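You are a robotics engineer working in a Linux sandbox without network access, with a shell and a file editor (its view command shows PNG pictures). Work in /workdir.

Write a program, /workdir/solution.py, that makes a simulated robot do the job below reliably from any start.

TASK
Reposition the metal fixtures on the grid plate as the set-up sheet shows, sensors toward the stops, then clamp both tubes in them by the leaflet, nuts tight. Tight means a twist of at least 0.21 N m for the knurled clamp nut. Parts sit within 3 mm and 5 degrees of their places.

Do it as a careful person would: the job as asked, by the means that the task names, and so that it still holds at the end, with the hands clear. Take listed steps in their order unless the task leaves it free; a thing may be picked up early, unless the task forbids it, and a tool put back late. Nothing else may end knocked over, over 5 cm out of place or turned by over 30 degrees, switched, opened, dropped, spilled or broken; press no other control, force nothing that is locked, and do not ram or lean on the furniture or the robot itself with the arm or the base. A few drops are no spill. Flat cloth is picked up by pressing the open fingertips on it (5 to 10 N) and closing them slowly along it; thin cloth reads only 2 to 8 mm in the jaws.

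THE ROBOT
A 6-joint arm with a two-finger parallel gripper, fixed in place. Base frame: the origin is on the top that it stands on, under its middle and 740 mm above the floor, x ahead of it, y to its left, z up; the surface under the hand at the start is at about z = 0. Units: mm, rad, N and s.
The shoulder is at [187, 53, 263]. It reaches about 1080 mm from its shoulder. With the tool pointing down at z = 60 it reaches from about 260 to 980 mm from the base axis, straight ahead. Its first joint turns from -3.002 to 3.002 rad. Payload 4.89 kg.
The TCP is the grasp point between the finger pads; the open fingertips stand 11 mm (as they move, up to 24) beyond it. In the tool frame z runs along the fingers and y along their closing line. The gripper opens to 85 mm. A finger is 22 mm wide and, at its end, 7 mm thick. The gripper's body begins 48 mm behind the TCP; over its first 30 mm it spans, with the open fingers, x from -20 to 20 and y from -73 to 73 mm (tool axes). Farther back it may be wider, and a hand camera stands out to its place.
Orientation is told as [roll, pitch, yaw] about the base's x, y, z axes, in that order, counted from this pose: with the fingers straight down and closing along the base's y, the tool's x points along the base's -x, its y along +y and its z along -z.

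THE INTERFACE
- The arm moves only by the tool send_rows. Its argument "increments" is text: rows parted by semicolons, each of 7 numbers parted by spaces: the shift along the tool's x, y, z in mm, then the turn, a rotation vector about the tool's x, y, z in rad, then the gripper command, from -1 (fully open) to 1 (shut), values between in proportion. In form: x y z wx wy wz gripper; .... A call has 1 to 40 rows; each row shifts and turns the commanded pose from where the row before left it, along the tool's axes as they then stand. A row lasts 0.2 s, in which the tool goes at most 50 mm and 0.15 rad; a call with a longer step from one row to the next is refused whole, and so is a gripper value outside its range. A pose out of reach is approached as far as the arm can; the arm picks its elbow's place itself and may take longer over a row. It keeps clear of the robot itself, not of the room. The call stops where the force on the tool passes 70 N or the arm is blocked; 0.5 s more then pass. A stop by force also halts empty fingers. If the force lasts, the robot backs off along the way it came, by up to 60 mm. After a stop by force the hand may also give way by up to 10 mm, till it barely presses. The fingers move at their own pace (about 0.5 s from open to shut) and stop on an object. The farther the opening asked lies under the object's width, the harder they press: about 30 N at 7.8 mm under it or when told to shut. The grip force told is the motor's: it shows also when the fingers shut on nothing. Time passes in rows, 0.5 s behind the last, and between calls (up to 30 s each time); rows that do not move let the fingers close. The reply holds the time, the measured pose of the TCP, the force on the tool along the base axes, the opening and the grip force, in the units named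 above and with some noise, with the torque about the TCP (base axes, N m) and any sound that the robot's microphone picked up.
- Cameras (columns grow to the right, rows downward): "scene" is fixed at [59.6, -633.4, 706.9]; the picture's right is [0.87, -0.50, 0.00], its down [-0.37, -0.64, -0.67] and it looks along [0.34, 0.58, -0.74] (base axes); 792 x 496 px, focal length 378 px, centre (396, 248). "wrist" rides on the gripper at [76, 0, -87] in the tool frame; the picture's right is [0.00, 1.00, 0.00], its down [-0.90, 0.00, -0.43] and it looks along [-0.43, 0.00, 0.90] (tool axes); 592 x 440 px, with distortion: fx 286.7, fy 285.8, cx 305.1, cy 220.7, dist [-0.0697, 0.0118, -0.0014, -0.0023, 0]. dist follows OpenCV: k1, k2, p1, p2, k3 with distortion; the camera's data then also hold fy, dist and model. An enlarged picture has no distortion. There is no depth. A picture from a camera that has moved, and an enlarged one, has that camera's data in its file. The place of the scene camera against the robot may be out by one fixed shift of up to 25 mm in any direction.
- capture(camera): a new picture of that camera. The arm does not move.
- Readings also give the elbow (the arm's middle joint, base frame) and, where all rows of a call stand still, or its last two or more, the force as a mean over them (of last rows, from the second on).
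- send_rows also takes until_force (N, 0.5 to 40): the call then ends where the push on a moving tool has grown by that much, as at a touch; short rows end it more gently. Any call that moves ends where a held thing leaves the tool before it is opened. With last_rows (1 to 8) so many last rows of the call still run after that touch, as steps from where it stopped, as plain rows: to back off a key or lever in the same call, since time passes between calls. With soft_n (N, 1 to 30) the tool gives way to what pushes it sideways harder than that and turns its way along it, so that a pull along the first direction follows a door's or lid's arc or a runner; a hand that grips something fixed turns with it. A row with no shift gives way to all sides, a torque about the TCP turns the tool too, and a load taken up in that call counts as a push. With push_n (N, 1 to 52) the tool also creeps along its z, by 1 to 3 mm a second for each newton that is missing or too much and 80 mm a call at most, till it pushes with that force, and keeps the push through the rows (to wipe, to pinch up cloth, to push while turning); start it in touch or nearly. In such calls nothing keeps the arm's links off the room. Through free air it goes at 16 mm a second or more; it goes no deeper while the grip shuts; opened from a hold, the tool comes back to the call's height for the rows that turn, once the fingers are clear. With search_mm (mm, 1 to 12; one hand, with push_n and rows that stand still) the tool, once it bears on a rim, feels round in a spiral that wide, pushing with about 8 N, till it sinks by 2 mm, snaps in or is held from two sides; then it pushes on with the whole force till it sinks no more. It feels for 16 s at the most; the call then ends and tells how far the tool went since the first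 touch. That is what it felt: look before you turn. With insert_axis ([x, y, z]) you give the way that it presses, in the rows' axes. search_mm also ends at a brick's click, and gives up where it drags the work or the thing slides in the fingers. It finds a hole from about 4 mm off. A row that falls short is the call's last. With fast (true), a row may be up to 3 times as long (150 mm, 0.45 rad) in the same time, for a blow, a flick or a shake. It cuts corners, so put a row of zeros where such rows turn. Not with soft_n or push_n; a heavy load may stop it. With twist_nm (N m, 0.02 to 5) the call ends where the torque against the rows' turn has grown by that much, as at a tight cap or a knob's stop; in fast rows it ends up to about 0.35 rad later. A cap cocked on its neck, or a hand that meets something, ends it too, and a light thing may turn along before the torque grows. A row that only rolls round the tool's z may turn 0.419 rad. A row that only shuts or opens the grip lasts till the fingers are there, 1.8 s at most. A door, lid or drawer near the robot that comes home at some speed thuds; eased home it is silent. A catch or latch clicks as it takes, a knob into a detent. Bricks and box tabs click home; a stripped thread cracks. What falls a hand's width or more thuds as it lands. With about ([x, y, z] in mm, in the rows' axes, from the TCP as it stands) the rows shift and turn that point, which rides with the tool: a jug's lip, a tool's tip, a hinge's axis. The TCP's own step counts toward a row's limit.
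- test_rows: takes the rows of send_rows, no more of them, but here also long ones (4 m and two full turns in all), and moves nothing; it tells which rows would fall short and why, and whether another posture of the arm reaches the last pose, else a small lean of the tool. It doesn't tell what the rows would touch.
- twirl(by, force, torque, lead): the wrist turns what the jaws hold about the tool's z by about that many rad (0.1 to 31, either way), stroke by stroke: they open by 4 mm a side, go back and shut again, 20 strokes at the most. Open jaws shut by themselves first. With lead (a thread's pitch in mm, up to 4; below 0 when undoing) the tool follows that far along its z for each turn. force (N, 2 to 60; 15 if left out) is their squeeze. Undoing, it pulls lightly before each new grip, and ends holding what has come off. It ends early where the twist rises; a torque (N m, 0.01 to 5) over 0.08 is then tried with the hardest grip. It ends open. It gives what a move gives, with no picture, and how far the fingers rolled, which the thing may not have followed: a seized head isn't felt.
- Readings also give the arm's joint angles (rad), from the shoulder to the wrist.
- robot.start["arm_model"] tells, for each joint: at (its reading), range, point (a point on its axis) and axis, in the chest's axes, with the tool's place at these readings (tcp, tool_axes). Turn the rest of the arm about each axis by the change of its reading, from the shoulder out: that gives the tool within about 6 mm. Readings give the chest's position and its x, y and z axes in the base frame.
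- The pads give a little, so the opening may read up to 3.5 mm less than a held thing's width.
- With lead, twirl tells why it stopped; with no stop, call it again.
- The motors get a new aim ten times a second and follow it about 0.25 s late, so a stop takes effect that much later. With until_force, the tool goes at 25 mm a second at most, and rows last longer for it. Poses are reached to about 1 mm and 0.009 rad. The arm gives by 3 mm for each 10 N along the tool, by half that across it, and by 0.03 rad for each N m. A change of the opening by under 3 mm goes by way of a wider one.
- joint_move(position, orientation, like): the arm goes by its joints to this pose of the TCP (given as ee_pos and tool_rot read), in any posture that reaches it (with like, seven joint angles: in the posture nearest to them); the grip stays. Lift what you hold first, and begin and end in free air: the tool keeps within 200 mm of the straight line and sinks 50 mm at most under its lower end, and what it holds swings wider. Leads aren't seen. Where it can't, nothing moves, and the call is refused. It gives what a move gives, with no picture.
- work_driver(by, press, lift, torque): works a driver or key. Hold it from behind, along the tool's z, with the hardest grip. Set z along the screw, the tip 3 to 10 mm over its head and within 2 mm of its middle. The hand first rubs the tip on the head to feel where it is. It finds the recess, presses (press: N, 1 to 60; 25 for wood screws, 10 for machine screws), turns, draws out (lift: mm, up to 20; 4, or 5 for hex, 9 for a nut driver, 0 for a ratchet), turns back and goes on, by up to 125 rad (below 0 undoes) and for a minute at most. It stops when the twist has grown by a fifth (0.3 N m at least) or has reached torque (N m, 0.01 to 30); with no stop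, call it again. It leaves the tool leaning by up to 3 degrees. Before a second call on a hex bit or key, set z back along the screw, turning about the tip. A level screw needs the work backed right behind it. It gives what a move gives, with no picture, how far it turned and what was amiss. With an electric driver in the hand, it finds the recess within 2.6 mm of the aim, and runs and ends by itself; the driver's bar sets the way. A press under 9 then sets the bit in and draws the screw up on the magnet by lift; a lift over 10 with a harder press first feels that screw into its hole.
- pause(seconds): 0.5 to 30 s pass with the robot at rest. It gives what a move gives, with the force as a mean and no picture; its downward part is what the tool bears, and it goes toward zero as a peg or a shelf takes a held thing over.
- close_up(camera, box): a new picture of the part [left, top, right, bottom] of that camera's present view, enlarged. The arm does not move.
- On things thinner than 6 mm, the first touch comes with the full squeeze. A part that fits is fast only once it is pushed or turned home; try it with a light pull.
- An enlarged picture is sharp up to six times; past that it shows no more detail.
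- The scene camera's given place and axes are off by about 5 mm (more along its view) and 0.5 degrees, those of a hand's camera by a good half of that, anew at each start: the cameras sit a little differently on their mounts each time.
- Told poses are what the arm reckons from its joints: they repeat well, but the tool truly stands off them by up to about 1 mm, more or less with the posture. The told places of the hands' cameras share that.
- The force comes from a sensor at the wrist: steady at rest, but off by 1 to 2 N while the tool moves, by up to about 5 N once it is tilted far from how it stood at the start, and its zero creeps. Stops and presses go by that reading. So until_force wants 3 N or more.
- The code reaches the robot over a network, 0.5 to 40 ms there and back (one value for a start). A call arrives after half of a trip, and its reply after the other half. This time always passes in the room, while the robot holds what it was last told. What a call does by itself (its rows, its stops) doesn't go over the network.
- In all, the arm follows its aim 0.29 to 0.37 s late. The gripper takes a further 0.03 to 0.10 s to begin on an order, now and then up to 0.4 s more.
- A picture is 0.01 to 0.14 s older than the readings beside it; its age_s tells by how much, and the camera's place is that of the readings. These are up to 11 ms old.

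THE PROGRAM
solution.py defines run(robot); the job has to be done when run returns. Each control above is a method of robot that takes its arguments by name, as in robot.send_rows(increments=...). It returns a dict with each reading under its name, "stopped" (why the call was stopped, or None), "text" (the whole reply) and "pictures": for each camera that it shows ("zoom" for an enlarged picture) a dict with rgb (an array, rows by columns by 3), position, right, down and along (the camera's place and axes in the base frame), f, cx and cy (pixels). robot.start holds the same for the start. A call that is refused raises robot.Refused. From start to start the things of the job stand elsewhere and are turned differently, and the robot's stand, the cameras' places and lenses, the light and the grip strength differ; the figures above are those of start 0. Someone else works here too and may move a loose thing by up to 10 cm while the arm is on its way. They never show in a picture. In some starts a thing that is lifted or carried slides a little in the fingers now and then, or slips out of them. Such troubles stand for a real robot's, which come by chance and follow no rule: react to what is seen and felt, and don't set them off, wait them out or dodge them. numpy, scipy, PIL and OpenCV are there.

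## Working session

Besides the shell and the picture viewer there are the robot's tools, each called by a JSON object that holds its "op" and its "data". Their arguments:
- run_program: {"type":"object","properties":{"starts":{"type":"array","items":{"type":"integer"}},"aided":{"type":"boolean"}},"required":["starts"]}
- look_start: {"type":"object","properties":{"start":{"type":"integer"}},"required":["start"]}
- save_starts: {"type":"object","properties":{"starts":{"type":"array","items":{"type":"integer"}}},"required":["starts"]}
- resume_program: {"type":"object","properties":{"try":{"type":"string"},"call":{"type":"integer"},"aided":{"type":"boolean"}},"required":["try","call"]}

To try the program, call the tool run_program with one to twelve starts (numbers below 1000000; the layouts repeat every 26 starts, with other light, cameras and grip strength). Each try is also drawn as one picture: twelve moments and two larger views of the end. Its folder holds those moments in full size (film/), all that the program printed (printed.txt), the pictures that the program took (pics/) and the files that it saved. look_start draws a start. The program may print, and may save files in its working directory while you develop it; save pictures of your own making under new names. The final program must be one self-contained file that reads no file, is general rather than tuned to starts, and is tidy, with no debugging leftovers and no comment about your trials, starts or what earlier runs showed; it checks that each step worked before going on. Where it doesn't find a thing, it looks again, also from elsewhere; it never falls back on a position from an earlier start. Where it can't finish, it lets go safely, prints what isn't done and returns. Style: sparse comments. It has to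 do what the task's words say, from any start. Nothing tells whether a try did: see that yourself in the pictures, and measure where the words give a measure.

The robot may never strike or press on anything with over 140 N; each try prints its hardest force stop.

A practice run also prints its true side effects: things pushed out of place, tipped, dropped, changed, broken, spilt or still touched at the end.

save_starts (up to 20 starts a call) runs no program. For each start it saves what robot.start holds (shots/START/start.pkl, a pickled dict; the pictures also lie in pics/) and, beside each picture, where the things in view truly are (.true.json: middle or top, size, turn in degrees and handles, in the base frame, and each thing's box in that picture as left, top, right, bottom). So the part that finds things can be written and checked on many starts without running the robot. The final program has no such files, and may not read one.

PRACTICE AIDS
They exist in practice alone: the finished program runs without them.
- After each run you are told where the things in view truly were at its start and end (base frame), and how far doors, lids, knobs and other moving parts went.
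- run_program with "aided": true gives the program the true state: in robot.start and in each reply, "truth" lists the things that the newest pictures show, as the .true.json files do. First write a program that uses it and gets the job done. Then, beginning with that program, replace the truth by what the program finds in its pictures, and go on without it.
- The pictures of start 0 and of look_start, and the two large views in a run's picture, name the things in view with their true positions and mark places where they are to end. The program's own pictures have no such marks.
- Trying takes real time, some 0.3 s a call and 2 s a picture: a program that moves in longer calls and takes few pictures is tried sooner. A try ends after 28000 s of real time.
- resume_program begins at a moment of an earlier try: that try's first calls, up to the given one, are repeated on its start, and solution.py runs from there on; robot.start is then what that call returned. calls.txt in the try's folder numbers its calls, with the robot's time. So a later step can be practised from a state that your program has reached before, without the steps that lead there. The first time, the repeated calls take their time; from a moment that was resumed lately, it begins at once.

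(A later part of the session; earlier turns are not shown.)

View /workdir/tmp/m0.png

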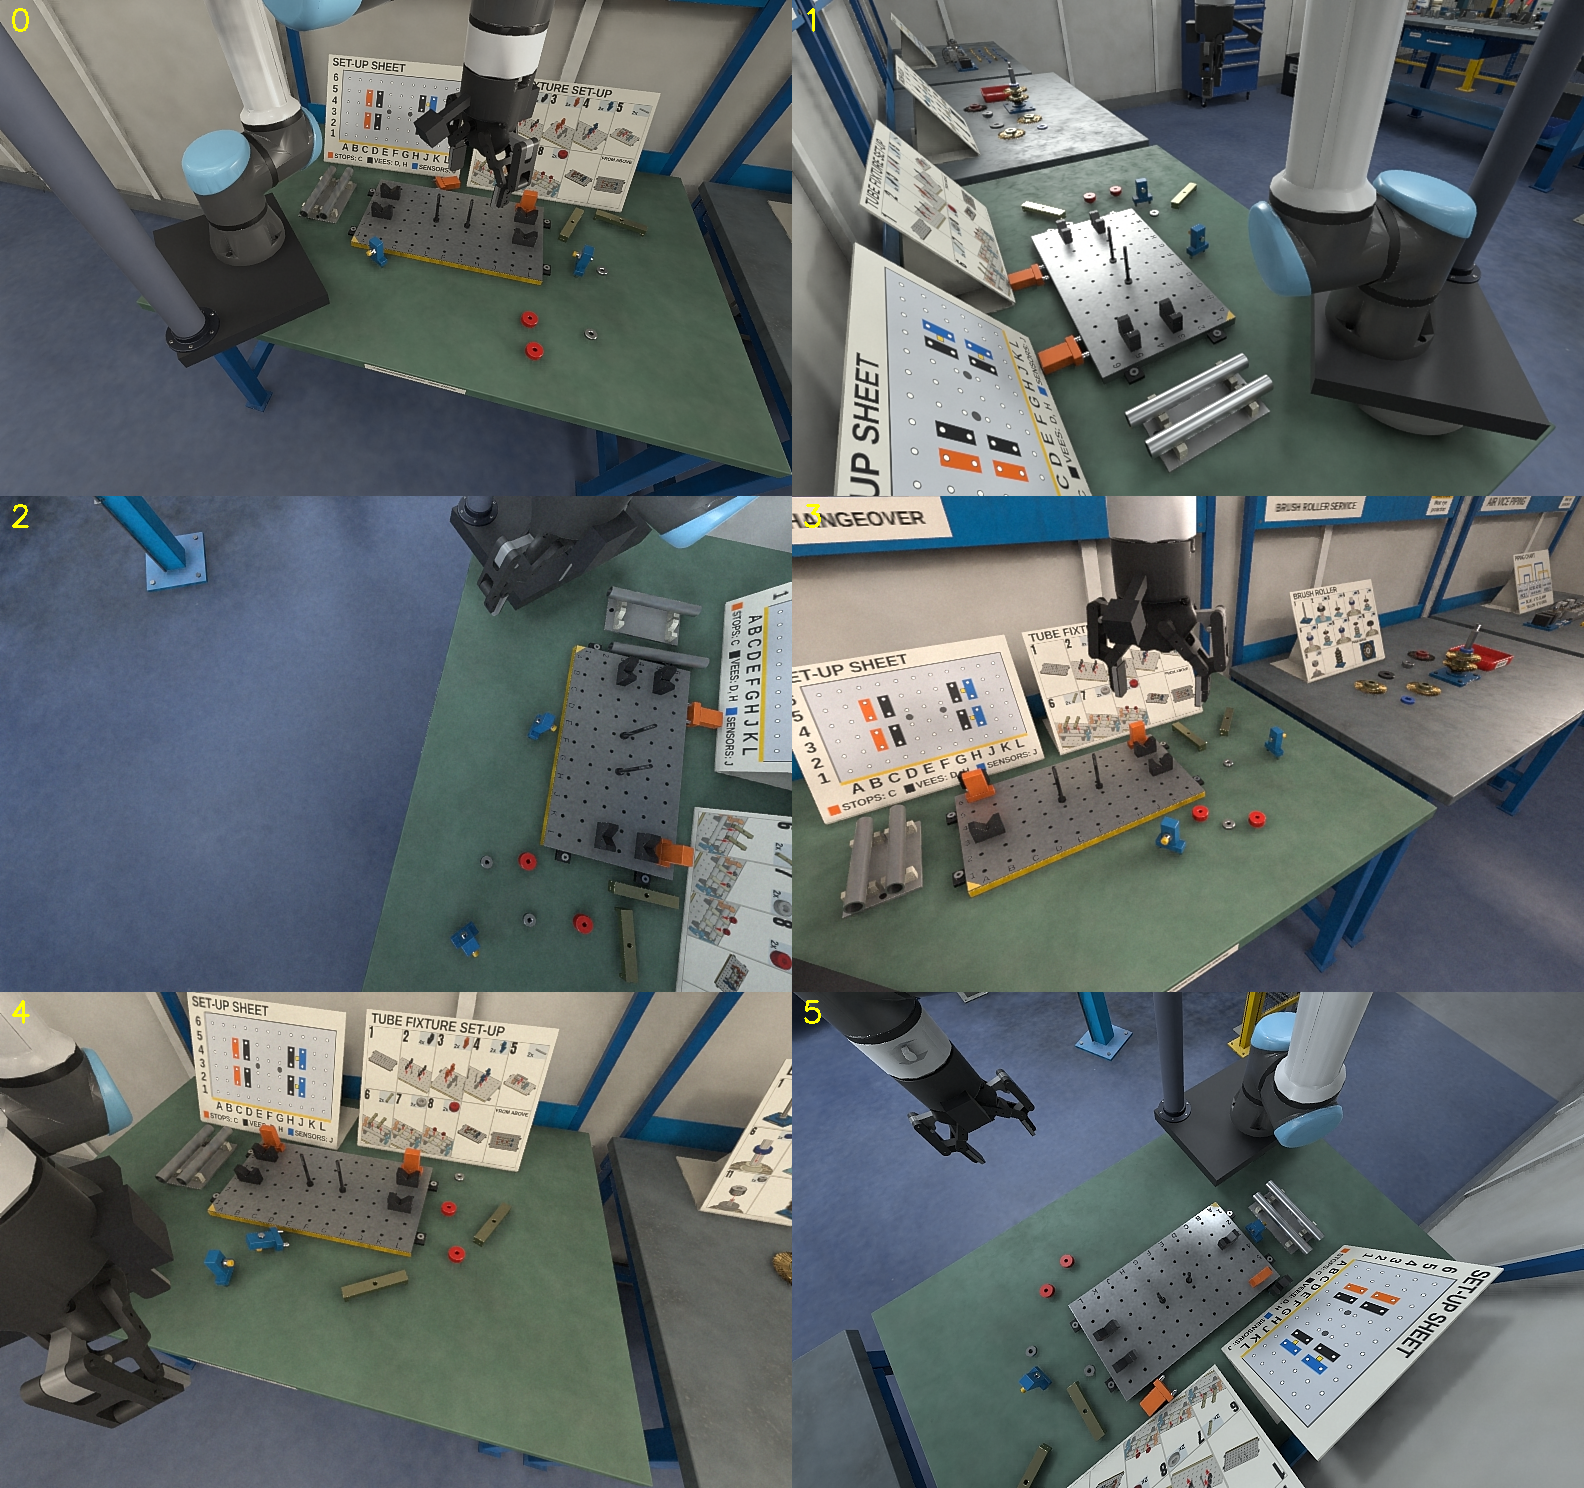

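View /workdir/tmp/m6.png

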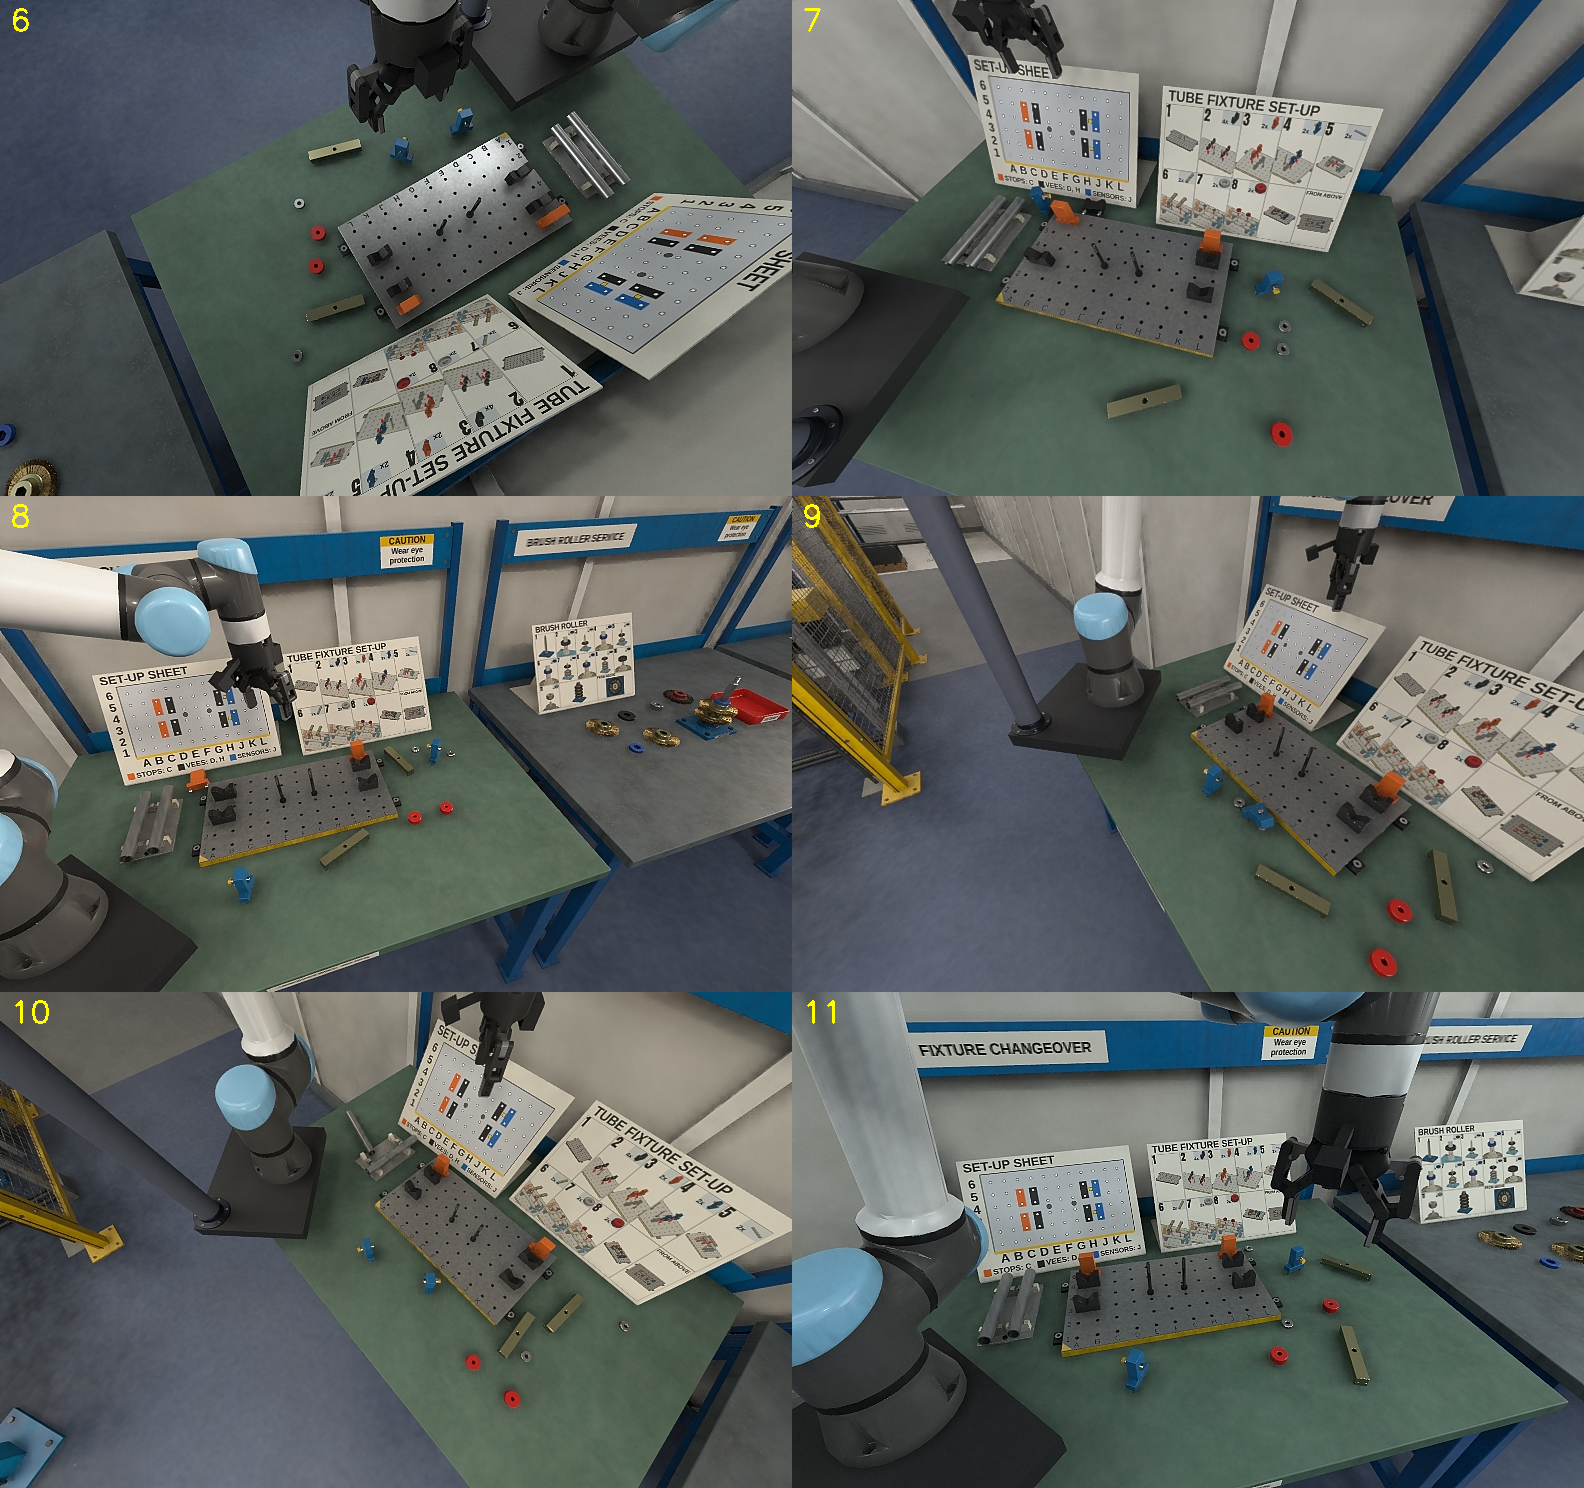

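View /workdir/tmp/m12.png

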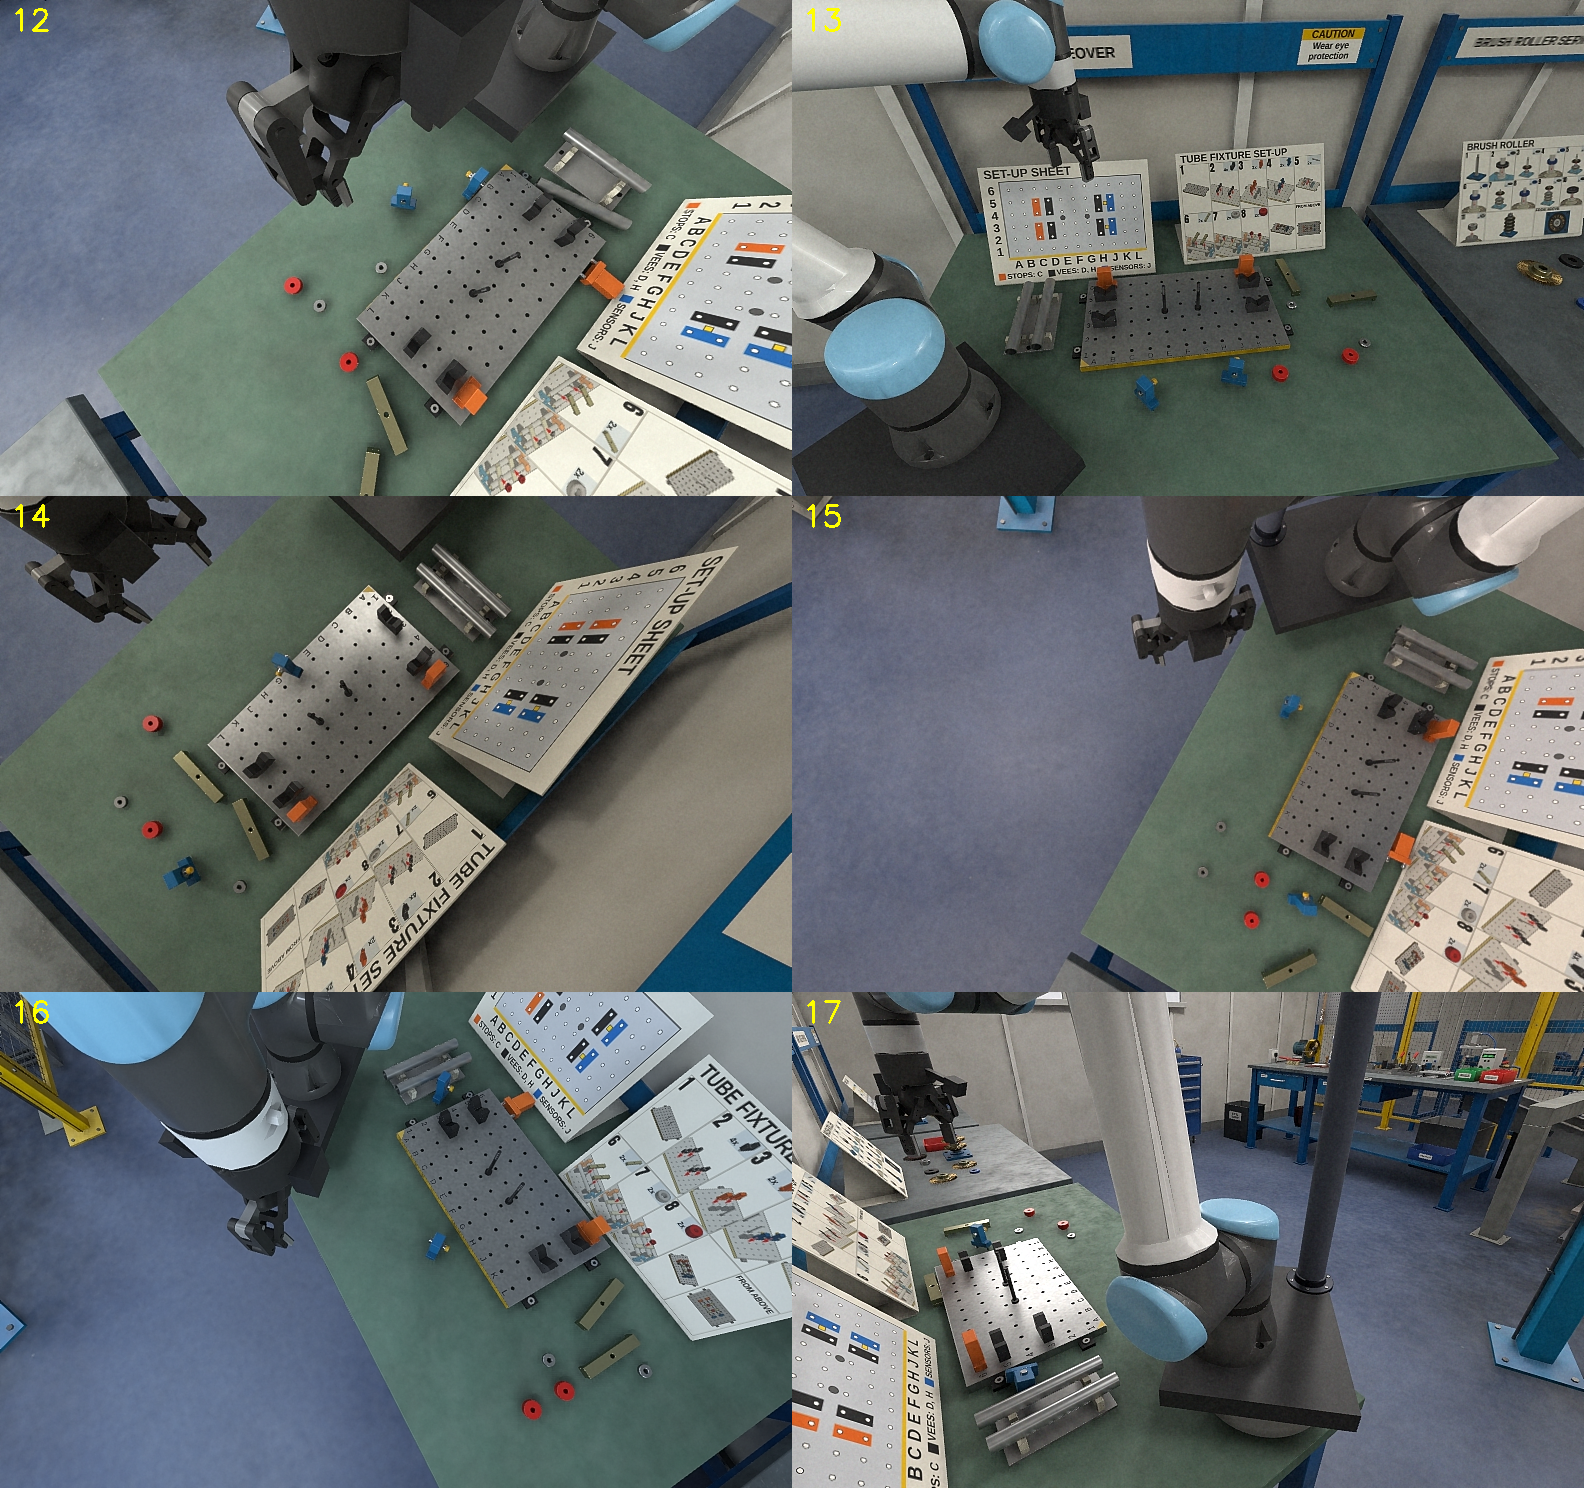

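View /workdir/tmp/m18.png

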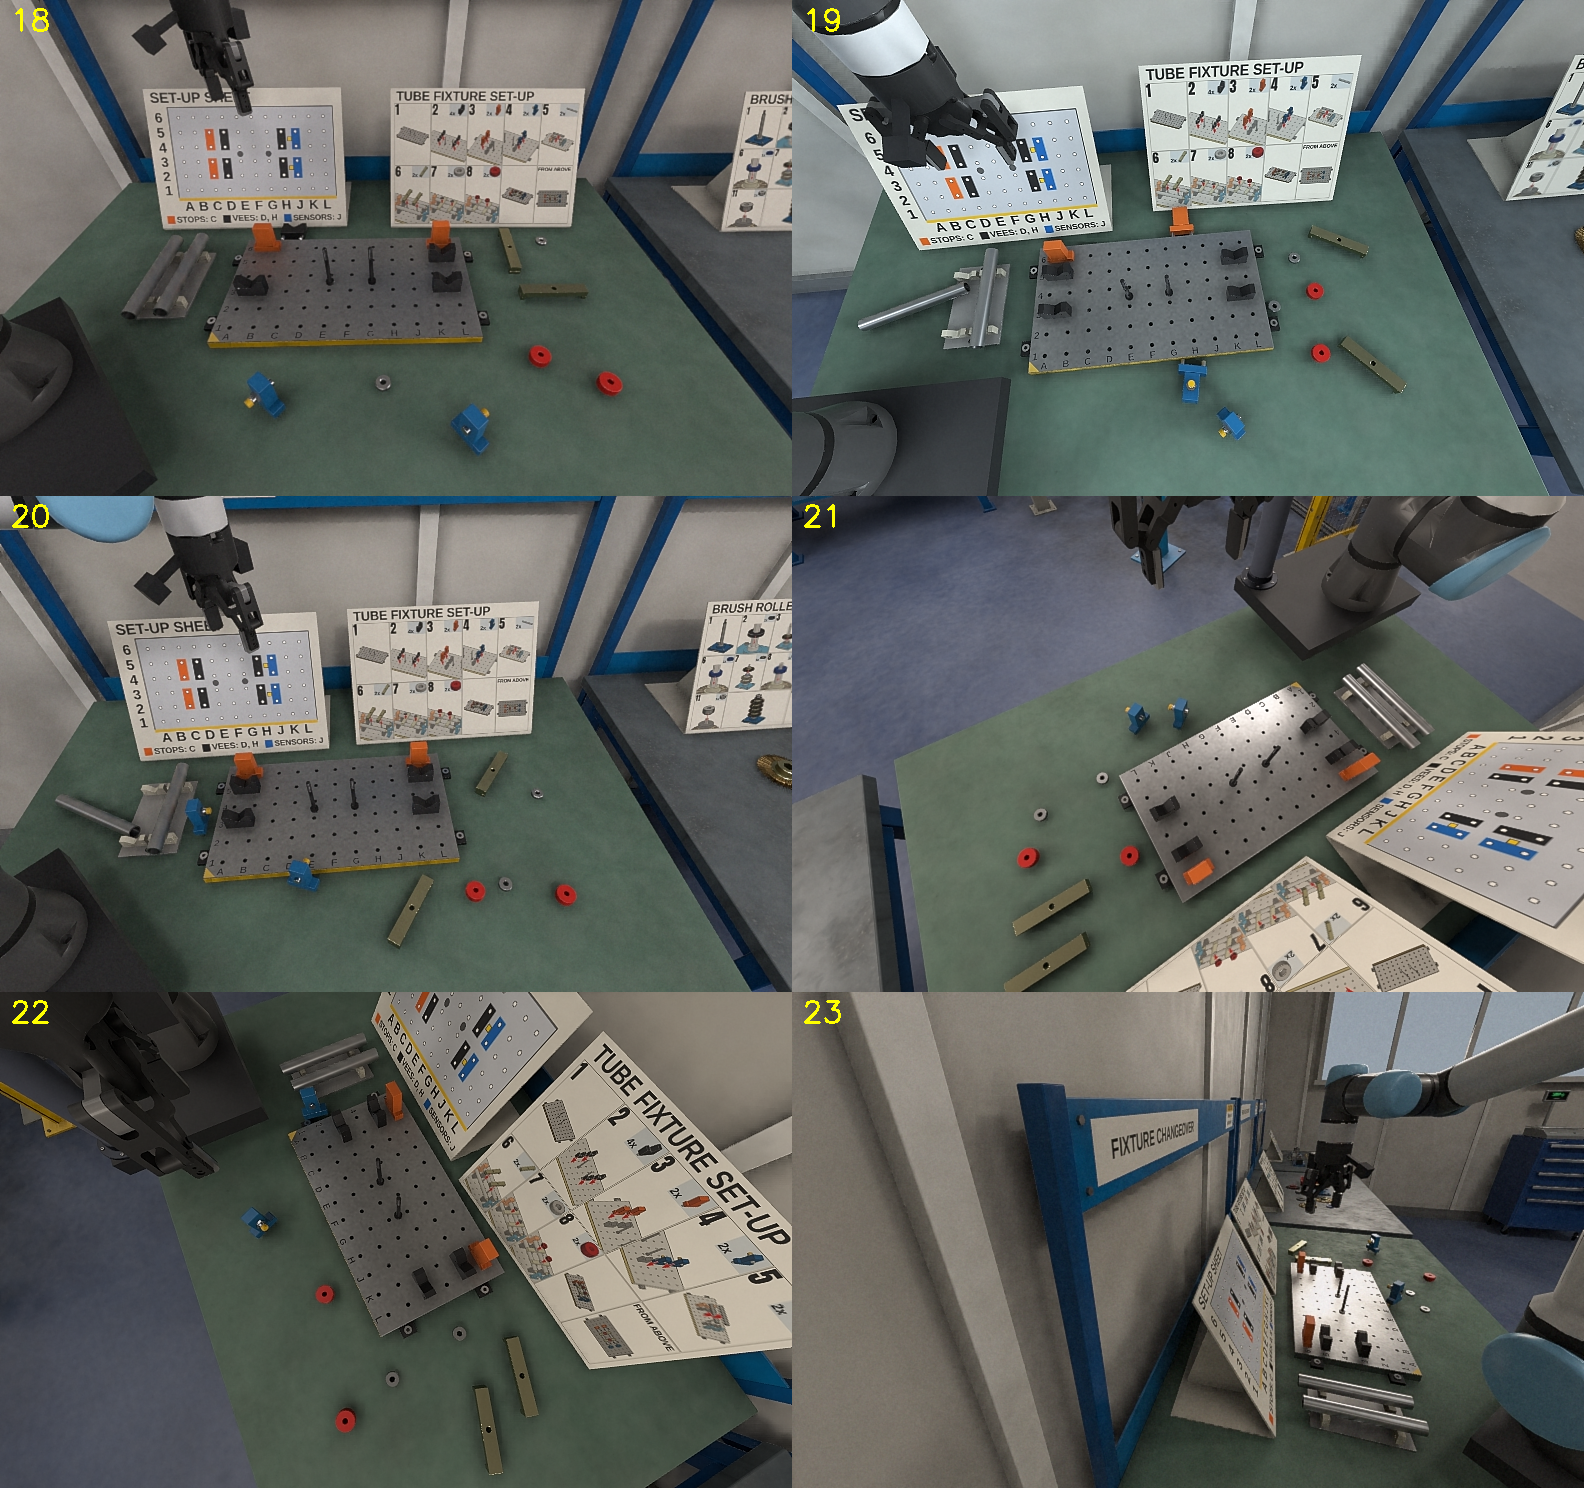

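```bash
cd /workdir && python3 -c "
import json
for s in range(26):
    T={}
    for c in ('scene','wrist'):
        for t in json.load(open(f'shots/{s}/pics/000_{c}.true.json'))['things']:
            T[(t['name'],tuple(t['centre']))]=t
    print('==',s,len(T))
    print('  '+'; '.join(f\"{t['name'].split()[0]} {[int(v) for v in t['centre']]} y{int(t['yaw'])} t{t['tilt']}\" for t in T.values() if t['name'] in('vee fixture','end stop','sensor post','cut tube') or t['tilt']))
"
```

```text
== 0 16
  vee [385, 4, 30] y-135 t0; vee [640, -251, 30] y-135 t0; vee [442, 60, 30] y-135 t0; vee [696, -194, 30] y-135 t0; end [615, 41, 10] y-17 t90; end [725, -166, 43] y-135 t0; sensor [301, -118, 38] y14 t0; sensor [701, -369, 38] y-54 t0; cut [277, 168, 31] y45 t0; cut [317, 136, 31] y45 t0
== 1 16
  vee [385, 4, 30] y-135 t0; vee [640, -251, 30] y-135 t0; vee [442, 60, 30] y-135 t0; vee [696, -194, 30] y-135 t0; end [541, 111, 10] y45 t90; end [708, -54, 10] y43 t90; sensor [394, -232, 38] y147 t0; sensor [589, -420, 38] y128 t0; cut [277, 168, 31] y45 t0; cut [317, 136, 31] y45 t0
== 2 16
  vee [385, -67, 30] y-135 t0; vee [640, -322, 30] y-135 t0; vee [442, -11, 30] y-135 t0; vee [697, -265, 30] y-135 t0; end [551, 30, 10] y-135 t90; end [725, -237, 43] y-135 t0; sensor [393, -299, 38] y-148 t0; sensor [660, -658, 38] y-176 t0; cut [277, 98, 31] y45 t0; cut [387, 31, 19] y46 t23
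== 3 16
  vee [421, -32, 30] y-135 t0; vee [675, -286, 30] y-135 t0; vee [537, 92, 25] y23 t0; vee [732, -230, 30] y-135 t0; end [506, 53, 43] y-135 t0; end [760, -202, 43] y-135 t0; sensor [474, -363, 38] y-9 t0; sensor [825, -537, 38] y130 t0; cut [313, 133, 31] y45 t0; cut [353, 101, 31] y45 t0
== 4 15
  vee [385, 4, 30] y-135 t0; vee [640, -251, 30] y-135 t0; vee [442, 60, 30] y-135 t0; vee [696, -194, 30] y-135 t0; end [470, 88, 43] y-135 t0; end [725, -166, 43] y-135 t0; sensor [275, -220, 38] y150 t0; sensor [361, -185, 15] y-1 t64; cut [277, 168, 31] y45 t0; cut [317, 136, 31] y45 t0
== 5 16
  vee [275, -270, 30] y-180 t0; vee [275, -630, 30] y-180 t0; vee [439, -243, 25] y2 t0; vee [355, -630, 30] y-180 t0; end [395, -270, 43] y-180 t0; end [456, -619, 10] y97 t90; sensor [299, -194, 38] y-95 t0; sensor [270, -810, 38] y104 t0; cut [315, -77, 31] y0 t0; cut [321, -128, 31] y0 t0
== 6 16
  vee [275, -270, 30] y180 t0; vee [275, -630, 30] y180 t0; vee [355, -270, 30] y180 t0; vee [355, -630, 30] y180 t0; end [395, -270, 43] y180 t0; end [395, -630, 43] y180 t0; sensor [99, -305, 38] y-13 t0; sensor [89, -461, 38] y-50 t0; cut [315, -77, 31] y0 t0; cut [321, -128, 31] y0 t0
== 7 16
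  vee [275, -270, 30] y-180 t0; vee [275, -630, 30] y-180 t0; vee [456, -306, 10] y27 t90; vee [355, -630, 30] y-180 t0; end [395, -270, 43] y-180 t0; end [395, -630, 43] y-180 t0; sensor [428, -191, 38] y113 t0; sensor [323, -768, 38] y27 t0; cut [315, -77, 31] y0 t0; cut [321, -128, 31] y0 t0
== 8 16
  vee [385, 4, 30] y-135 t0; vee [640, -251, 30] y-135 t0; vee [442, 60, 30] y-135 t0; vee [696, -194, 30] y-135 t0; end [454, 185, 10] y-128 t90; end [725, -166, 43] y-135 t0; sensor [276, -173, 38] y-56 t0; sensor [837, -357, 38] y-84 t0; cut [277, 168, 31] y45 t0; cut [317, 136, 31] y45 t0
== 9 16
  vee [385, 4, 30] y-135 t0; vee [640, -251, 30] y-135 t0; vee [442, 60, 30] y-135 t0; vee [696, -194, 30] y-135 t0; end [470, 88, 43] y-135 t0; end [725, -166, 43] y-135 t0; sensor [459, -269, 15] y120 t64; sensor [352, -207, 38] y-33 t0; cut [277, 168, 31] y45 t0; cut [317, 136, 31] y45 t0
== 10 16
  vee [421, -32, 30] y-135 t0; vee [675, -286, 30] y-135 t0; vee [477, 25, 30] y-135 t0; vee [732, -230, 30] y-135 t0; end [506, 53, 43] y-135 t0; end [760, -202, 43] y-135 t0; sensor [301, -224, 38] y21 t0; sensor [473, -304, 38] y-176 t0; cut [239, 202, 15] y-62 t83; cut [353, 101, 31] y45 t0
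== 11 16
  vee [385, 4, 30] y-135 t0; vee [640, -251, 30] y-135 t0; vee [442, 60, 30] y-135 t0; vee [696, -194, 30] y-135 t0; end [470, 88, 43] y-135 t0; end [725, -166, 43] y-135 t0; sensor [312, -192, 38] y-78 t0; sensor [773, -336, 38] y61 t0; cut [277, 168, 31] y45 t0; cut [317, 136, 31] y45 t0
== 12 16
  vee [275, -270, 30] y-180 t0; vee [275, -630, 30] y-180 t0; vee [355, -270, 30] y-180 t0; vee [355, -630, 30] y-180 t0; end [461, -291, 10] y-1 t90; end [395, -630, 43] y-180 t0; sensor [148, -318, 38] y3 t0; sensor [67, -441, 38] y-55 t0; cut [315, -77, 31] y0 t0; cut [340, -181, 12] y-166 t8
== 13 16
  vee [385, 4, 30] y-135 t0; vee [640, -251, 30] y-135 t0; vee [442, 60, 30] y-135 t0; vee [696, -194, 30] y-135 t0; end [470, 88, 43] y-135 t0; end [725, -166, 43] y-135 t0; sensor [316, -195, 38] y173 t0; sensor [455, -305, 38] y-155 t0; cut [277, 168, 31] y45 t0; cut [317, 136, 31] y45 t0
== 14 16
  vee [205, -300, 30] y-90 t0; vee [225, -680, 30] y-180 t0; vee [305, -320, 30] y-180 t0; vee [305, -680, 30] y-180 t0; end [345, -320, 43] y-180 t0; end [345, -680, 43] y-180 t0; sensor [128, -512, 43] y110 t0; sensor [271, -916, 38] y-108 t0; cut [265, -127, 31] y0 t0; cut [271, -178, 31] y0 t0
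== 15 16
  vee [385, 4, 30] y-135 t0; vee [640, -251, 30] y-135 t0; vee [442, 60, 30] y-135 t0; vee [697, -194, 30] y-135 t0; end [470, 88, 43] y-135 t0; end [712, -77, 10] y15 t90; sensor [318, -223, 38] y-126 t0; sensor [741, -338, 38] y-20 t0; cut [277, 168, 31] y45 t0; cut [317, 136, 31] y45 t0
== 16 16
  vee [385, 4, 30] y-135 t0; vee [640, -251, 30] y-135 t0; vee [442, 60, 30] y-135 t0; vee [697, -194, 30] y-135 t0; end [532, 120, 10] y44 t90; end [725, -166, 43] y-135 t0; sensor [353, 92, 38] y162 t0; sensor [432, -283, 38] y168 t0; cut [277, 168, 31] y45 t0; cut [317, 136, 31] y45 t0
== 17 16
  vee [421, -32, 30] y-135 t0; vee [675, -286, 30] y-135 t0; vee [477, 25, 30] y-135 t0; vee [732, -230, 30] y-135 t0; end [506, 53, 43] y-135 t0; end [760, -202, 43] y-135 t0; sensor [405, 77, 17] y-77 t71; sensor [769, -348, 38] y81 t0; cut [313, 133, 31] y45 t0; cut [353, 101, 31] y45 t0
== 18 16
  vee [385, 4, 30] y-135 t0; vee [640, -251, 30] y-135 t0; vee [542, 103, 10] y47 t90; vee [696, -194, 30] y-135 t0; end [470, 88, 43] y-135 t0; end [725, -166, 43] y-135 t0; sensor [285, -199, 38] y6 t0; sensor [457, -436, 38] y172 t0; cut [277, 168, 31] y45 t0; cut [317, 136, 31] y45 t0
== 19 16
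  vee [275, -270, 30] y-180 t0; vee [275, -630, 30] y-180 t0; vee [355, -270, 30] y-180 t0; vee [355, -630, 30] y-180 t0; end [395, -270, 43] y-180 t0; end [461, -529, 10] y0 t90; sensor [127, -518, 19] y169 t79; sensor [47, -573, 38] y-56 t0; cut [320, 15, 16] y-73 t2; cut [321, -128, 31] y0 t0
== 20 16
  vee [385, 4, 30] y-135 t0; vee [640, -251, 30] y-135 t0; vee [442, 60, 30] y-135 t0; vee [696, -194, 30] y-135 t0; end [470, 88, 43] y-135 t0; end [725, -166, 43] y-135 t0; sensor [342, 61, 38] y139 t0; sensor [389, -177, 38] y-156 t0; cut [214, 238, 15] y107 t141; cut [317, 136, 31] y45 t0
== 21 16
  vee [275, -270, 30] y-180 t0; vee [275, -630, 30] y-180 t0; vee [355, -270, 30] y-180 t0; vee [355, -630, 30] y-180 t0; end [395, -270, 43] y-180 t0; end [395, -630, 43] y-180 t0; sensor [75, -592, 38] y28 t0; sensor [112, -508, 38] y40 t0; cut [315, -77, 31] y0 t0; cut [321, -128, 31] y0 t0
== 22 16
  vee [275, -270, 30] y-180 t0; vee [275, -630, 30] y-180 t0; vee [355, -270, 30] y-180 t0; vee [355, -630, 30] y-180 t0; end [395, -270, 43] y-180 t0; end [395, -630, 43] y-180 t0; sensor [242, -192, 38] y-99 t0; sensor [56, -396, 38] y113 t0; cut [315, -77, 31] y0 t0; cut [321, -128, 31] y0 t0
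== 23 16
  vee [385, 4, 30] y-135 t0; vee [640, -251, 30] y-135 t0; vee [442, 60, 30] y-135 t0; vee [696, -194, 30] y-135 t0; end [470, 88, 43] y-135 t0; end [725, -166, 43] y-135 t0; sensor [469, -267, 38] y-177 t0; sensor [706, -540, 38] y-110 t0; cut [277, 168, 31] y45 t0; cut [317, 136, 31] y45 t0
== 24 16
  vee [421, -32, 30] y-135 t0; vee [675, -286, 30] y-135 t0; vee [477, 25, 30] y-135 t0; vee [732, -230, 30] y-135 t0; end [506, 53, 43] y-135 t0; end [760, -202, 43] y-135 t0; sensor [425, -299, 38] y-40 t0; sensor [547, -480, 38] y170 t0; cut [227, 206, 15] y103 t137; cut [353, 101, 31] y45 t0
== 25 16
  vee [385, 4, 30] y-135 t0; vee [640, -251, 30] y-135 t0; vee [502, 145, 10] y-116 t90; vee [696, -194, 30] y-135 t0; end [470, 88, 43] y-135 t0; end [725, -166, 43] y-135 t0; sensor [481, -295, 15] y115 t64; sensor [808, -362, 38] y-16 t0; cut [277, 168, 31] y45 t0; cut [317, 136, 31] y45 t0
```

```bash
cd /workdir && cat > solution.py <<'E'
import numpy as np
def run(robot):
    print(robot.start.get('truth'))
    for box in ([385,85,585,230],[140,85,350,230],[390,98,490,165],[480,98,580,165],[388,160,488,228],[480,160,580,228],[225,360,305,425],[430,390,510,460],[230,210,320,300],[110,225,230,330],[480,220,600,310],[510,335,630,400]):
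        r=robot.close_up(camera='scene',box=box)
    print({k:v for k,v in r.items() if k not in('pictures','truth')})
    for c,p in r['pictures'].items():
        print(c,p['rgb'].shape,{k:v for k,v in p.items() if k!='rgb'})
    print([a for a in dir(robot) if not a.startswith('_')])
E
```

```text
(no output)
```

{"op": "run_program", "data": {"starts": [18], "aided": true}}

```text
start 18: the program ran to its end; ended at 0 s after 12 calls; force stops 0; side effects: none; picture: runs/003_start18/film.png
truly, at the start (base frame, mm): vee fixture middle [385.0, 4.0, 30.0], turned -135.0 degrees; vee fixture middle [640.0, -251.0, 30.0], turned -135.0 degrees; vee fixture middle [542.0, 103.0, 10.0], turned 47.0 degrees; vee fixture middle [696.0, -194.0, 30.0], turned -135.0 degrees; end stop middle [470.0, 88.0, 43.0], turned -135.0 degrees; end stop middle [725.0, -166.0, 43.0], turned -135.0 degrees; sensor post middle [285.0, -199.0, 38.0], turned 6.0 degrees; sensor post middle [457.0, -436.0, 38.0], turned 172.0 degrees; cut tube middle [277.0, 168.0, 31.0], turned 45.0 degrees; cut tube middle [317.0, 136.0, 31.0], turned 45.0 degrees; clamp strap middle [826.0, -278.0, 10.0], turned -48.0 degrees; thick washer middle [429.0, -293.0, 4.0], turned -44.0 degrees; clamp strap middle [779.0, -399.0, 10.0], turned 45.0 degrees; thick washer middle [908.0, -312.0, 4.0], turned -144.0 degrees; knurled clamp nut middle [632.0, -448.0, 10.0], turned -168.0 degrees; knurled clamp nut middle [661.0, -546.0, 10.0], turned 117.0 degrees
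truly, at the end (base frame, mm): vee fixture middle [385.0, 4.0, 30.0], turned -135.0 degrees; vee fixture middle [640.0, -251.0, 30.0], turned -135.0 degrees; vee fixture middle [542.0, 103.0, 10.0], turned 47.0 degrees; vee fixture middle [696.0, -194.0, 30.0], turned -135.0 degrees; end stop middle [470.0, 88.0, 43.0], turned -135.0 degrees; end stop middle [725.0, -166.0, 43.0], turned -135.0 degrees; sensor post middle [285.0, -199.0, 38.0], turned 6.0 degrees; sensor post middle [457.0, -436.0, 38.0], turned 172.0 degrees; cut tube middle [277.0, 168.0, 31.0], turned 45.0 degrees; cut tube middle [317.0, 136.0, 31.0], turned 45.0 degrees; clamp strap middle [826.0, -278.0, 10.0], turned -48.0 degrees; thick washer middle [429.0, -293.0, 4.0], turned -44.0 degrees; clamp strap middle [779.0, -399.0, 10.0], turned 45.0 degrees; thick washer middle [908.0, -312.0, 4.0], turned -144.0 degrees; knurled clamp nut middle [632.0, -448.0, 10.0], turned -168.0 degrees; knurled clamp nut middle [661.0, -546.0, 10.0], turned 117.0 degrees
foot_top_z': [5.0, 54.0]}, {'name': 'vee fixture', 'centre': [640.0, -251.0, 30.0], 'size': [20.0, 52.0, 49.0], 'yaw': -135.0, 'tilt': 0, 'foot_top_z': [5.0, 54.0]}, {'name': 'vee fixture', 'centre': [542.0, 103.0, 10.0], 'size': [20.0, 52.0, 49.0], 'yaw': 47.0, 'tilt': 90, 'foot_top_z': [0.0, 20.0]}, {'name': 'vee fixture', 'centre': [696.0, -194.0, 30.0], 'size': [20.0, 52.0, 49.0], 'yaw': -135.0, 'tilt': 0, 'foot_top_z': [5.0, 54.0]}, {'name': 'end stop', 'centre': [470.0, 88.0, 43.0], 'size': [20.0, 52.0, 75.0], 'yaw': -135.0, 'tilt': 0, 'foot_top_z': [5.0, 80.0]}, {'name': 'end stop', 'centre': [725.0, -166.0, 43.0], 'size': [20.0, 52.0, 75.0], 'yaw': -135.0, 'tilt': 0, 'foot_top_z': [5.0, 80.0]}, {'name': 'sensor post', 'centre': [285.0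, -199.0, 38.0], 'size': [42.0, 52.0, 75.0], 'yaw': 6.0, 'tilt': 0, 'foot_top_z': [0.0, 75.0]}, {'name': 'sensor post', 'centre': [457.0, -436.0, 38.0], 'size': [42.0, 52.0, 75.0], 'yaw': 172.0, 'tilt': 0, 'foot_top_z': [0.0, 75.0]}, {'name': 'cut tube', 'centre': [277.0, 168.0, 31.0], 'size': [200.0, 25.0, 25.0], 'yaw': 45.0, 'tilt': 0, 'foot_top_z': [18.0, 43.0]}, {'name': 'cut tube', 'centre': [317.0, 136.0, 31.0], 'size': [200.0, 25.0, 25.0], 'yaw': 45.0, 'tilt': 0, 'foot_top_z': [18.0, 43.0]}, {'name': 'clamp strap', 'centre': [826.0, -278.0, 10.0], 'size': [22.0, 124.0, 20.0], 'yaw': -48.0, 'tilt': 0, 'foot_top_z': [0.0, 20.0]}, {'name': 'thick washer', 'centre': [429.0, -293.0, 4.0], 'size': [24.0, 24.0, 8.0], 'yaw': -44.0, 'tilt': 0, 'foot_top_z': [0.0, 8.0]}, {'name': 'clamp strap', 'centre': [779.0, -399.0, 10.0], 'size': [22.0, 124.0, 20.0], 'yaw': 45.0, 'tilt': 0, 'foot_top_z': [0.0, 20.0]}, {'name': 'thick washer', 'centre': [908.0, -312.0, 4.0], 'size': [24.0, 24.0, 8.0], 'yaw': -144.0, 'tilt': 0, 'foot_top_z': [0.0, 8.0]}, {'name': 'knurled clamp nut', 'centre': [632.0, -448.0, 10.0], 'size': [32.0, 30.0, 20.0], 'yaw': -168.0, 'tilt': 0, 'foot_top_z': [0.0, 20.0]}, {'name': 'knurled clamp nut', 'centre': [661.0, -546.0, 10.0], 'size': [32.0, 30.0, 20.0], 'yaw': 117.0, 'tilt': 0, 'foot_top_z': [0.0, 20.0]}]
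{'stopped': None, 'text': '6.60 times; it has an f, cx and cy of its own', '6.60 times; it has an f, cx and cy of its own': ''}
zoom (496, 792, 3) {'position': array([ 235.5, -485.4,  548.9]), 'right': array([ 0.6863, -0.7273,  0.    ]), 'down': array([-0.4872, -0.4597, -0.7425]), 'along': array([ 0.5401,  0.5096, -0.6698]), 'f': 2409.1, 'cx': -752.4, 'cy': -540.7, 'age_s': 0.021}
['Refused', 'start']
```

```bash
cd /workdir && ls runs/003_start18 runs/003_start18/pics; cat runs/003_start18/calls.txt | head -5; cat > mont.py <<'E'
import sys, cv2, numpy as np
# usage: mont.py out cols width files...
out,cols,w=sys.argv[1],int(sys.argv[2]),int(sys.argv[3])
ims=[]
for f in sys.argv[4:]:
    a=cv2.imread(f); s=w/a.shape[1]
    a=cv2.resize(a,None,fx=s,fy=s,interpolation=cv2.INTER_AREA if s<1 else cv2.INTER_CUBIC)
    cv2.putText(a,f.split('/')[-1][:14],(3,14),0,0.45,(0,255,255),1); ims.append(a)
h=max(a.shape[0] for a in ims)
ims=[cv2.copyMakeBorder(a,0,h-a.shape[0],0,w-a.shape[1],0) for a in ims]
while len(ims)%cols: ims.append(np.zeros_like(ims[0]))
cv2.imwrite(out,np.vstack([np.hstack(ims[i:i+cols]) for i in range(0,len(ims),cols)]))
E
P=runs/003_start18/pics; python3 mont.py tmp/a.png 2 750 $P/00[1-6]*zoom.png; python3 mont.py tmp/b.png 3 520 $P/00[7-9]*zoom.png $P/01*zoom.png
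```

```text
runs/003_start18:
calls.txt
film
film.png
pics
printed.txt
solution.py

runs/003_start18/pics:
000_scene.json
000_scene.png
000_wrist.json
000_wrist.png
001_zoom.json
001_zoom.png
002_zoom.json
002_zoom.png
003_zoom.json
003_zoom.png
004_zoom.json
004_zoom.png
005_zoom.json
005_zoom.png
006_zoom.json
006_zoom.png
007_zoom.json
007_zoom.png
008_zoom.json
008_zoom.png
009_zoom.json
009_zoom.png
010_zoom.json
010_zoom.png
011_zoom.json
011_zoom.png
012_zoom.json
012_zoom.png
1 0.1 s close_up
2 0.1 s close_up
3 0.1 s close_up
4 0.2 s close_up
5 0.2 s close_up
```

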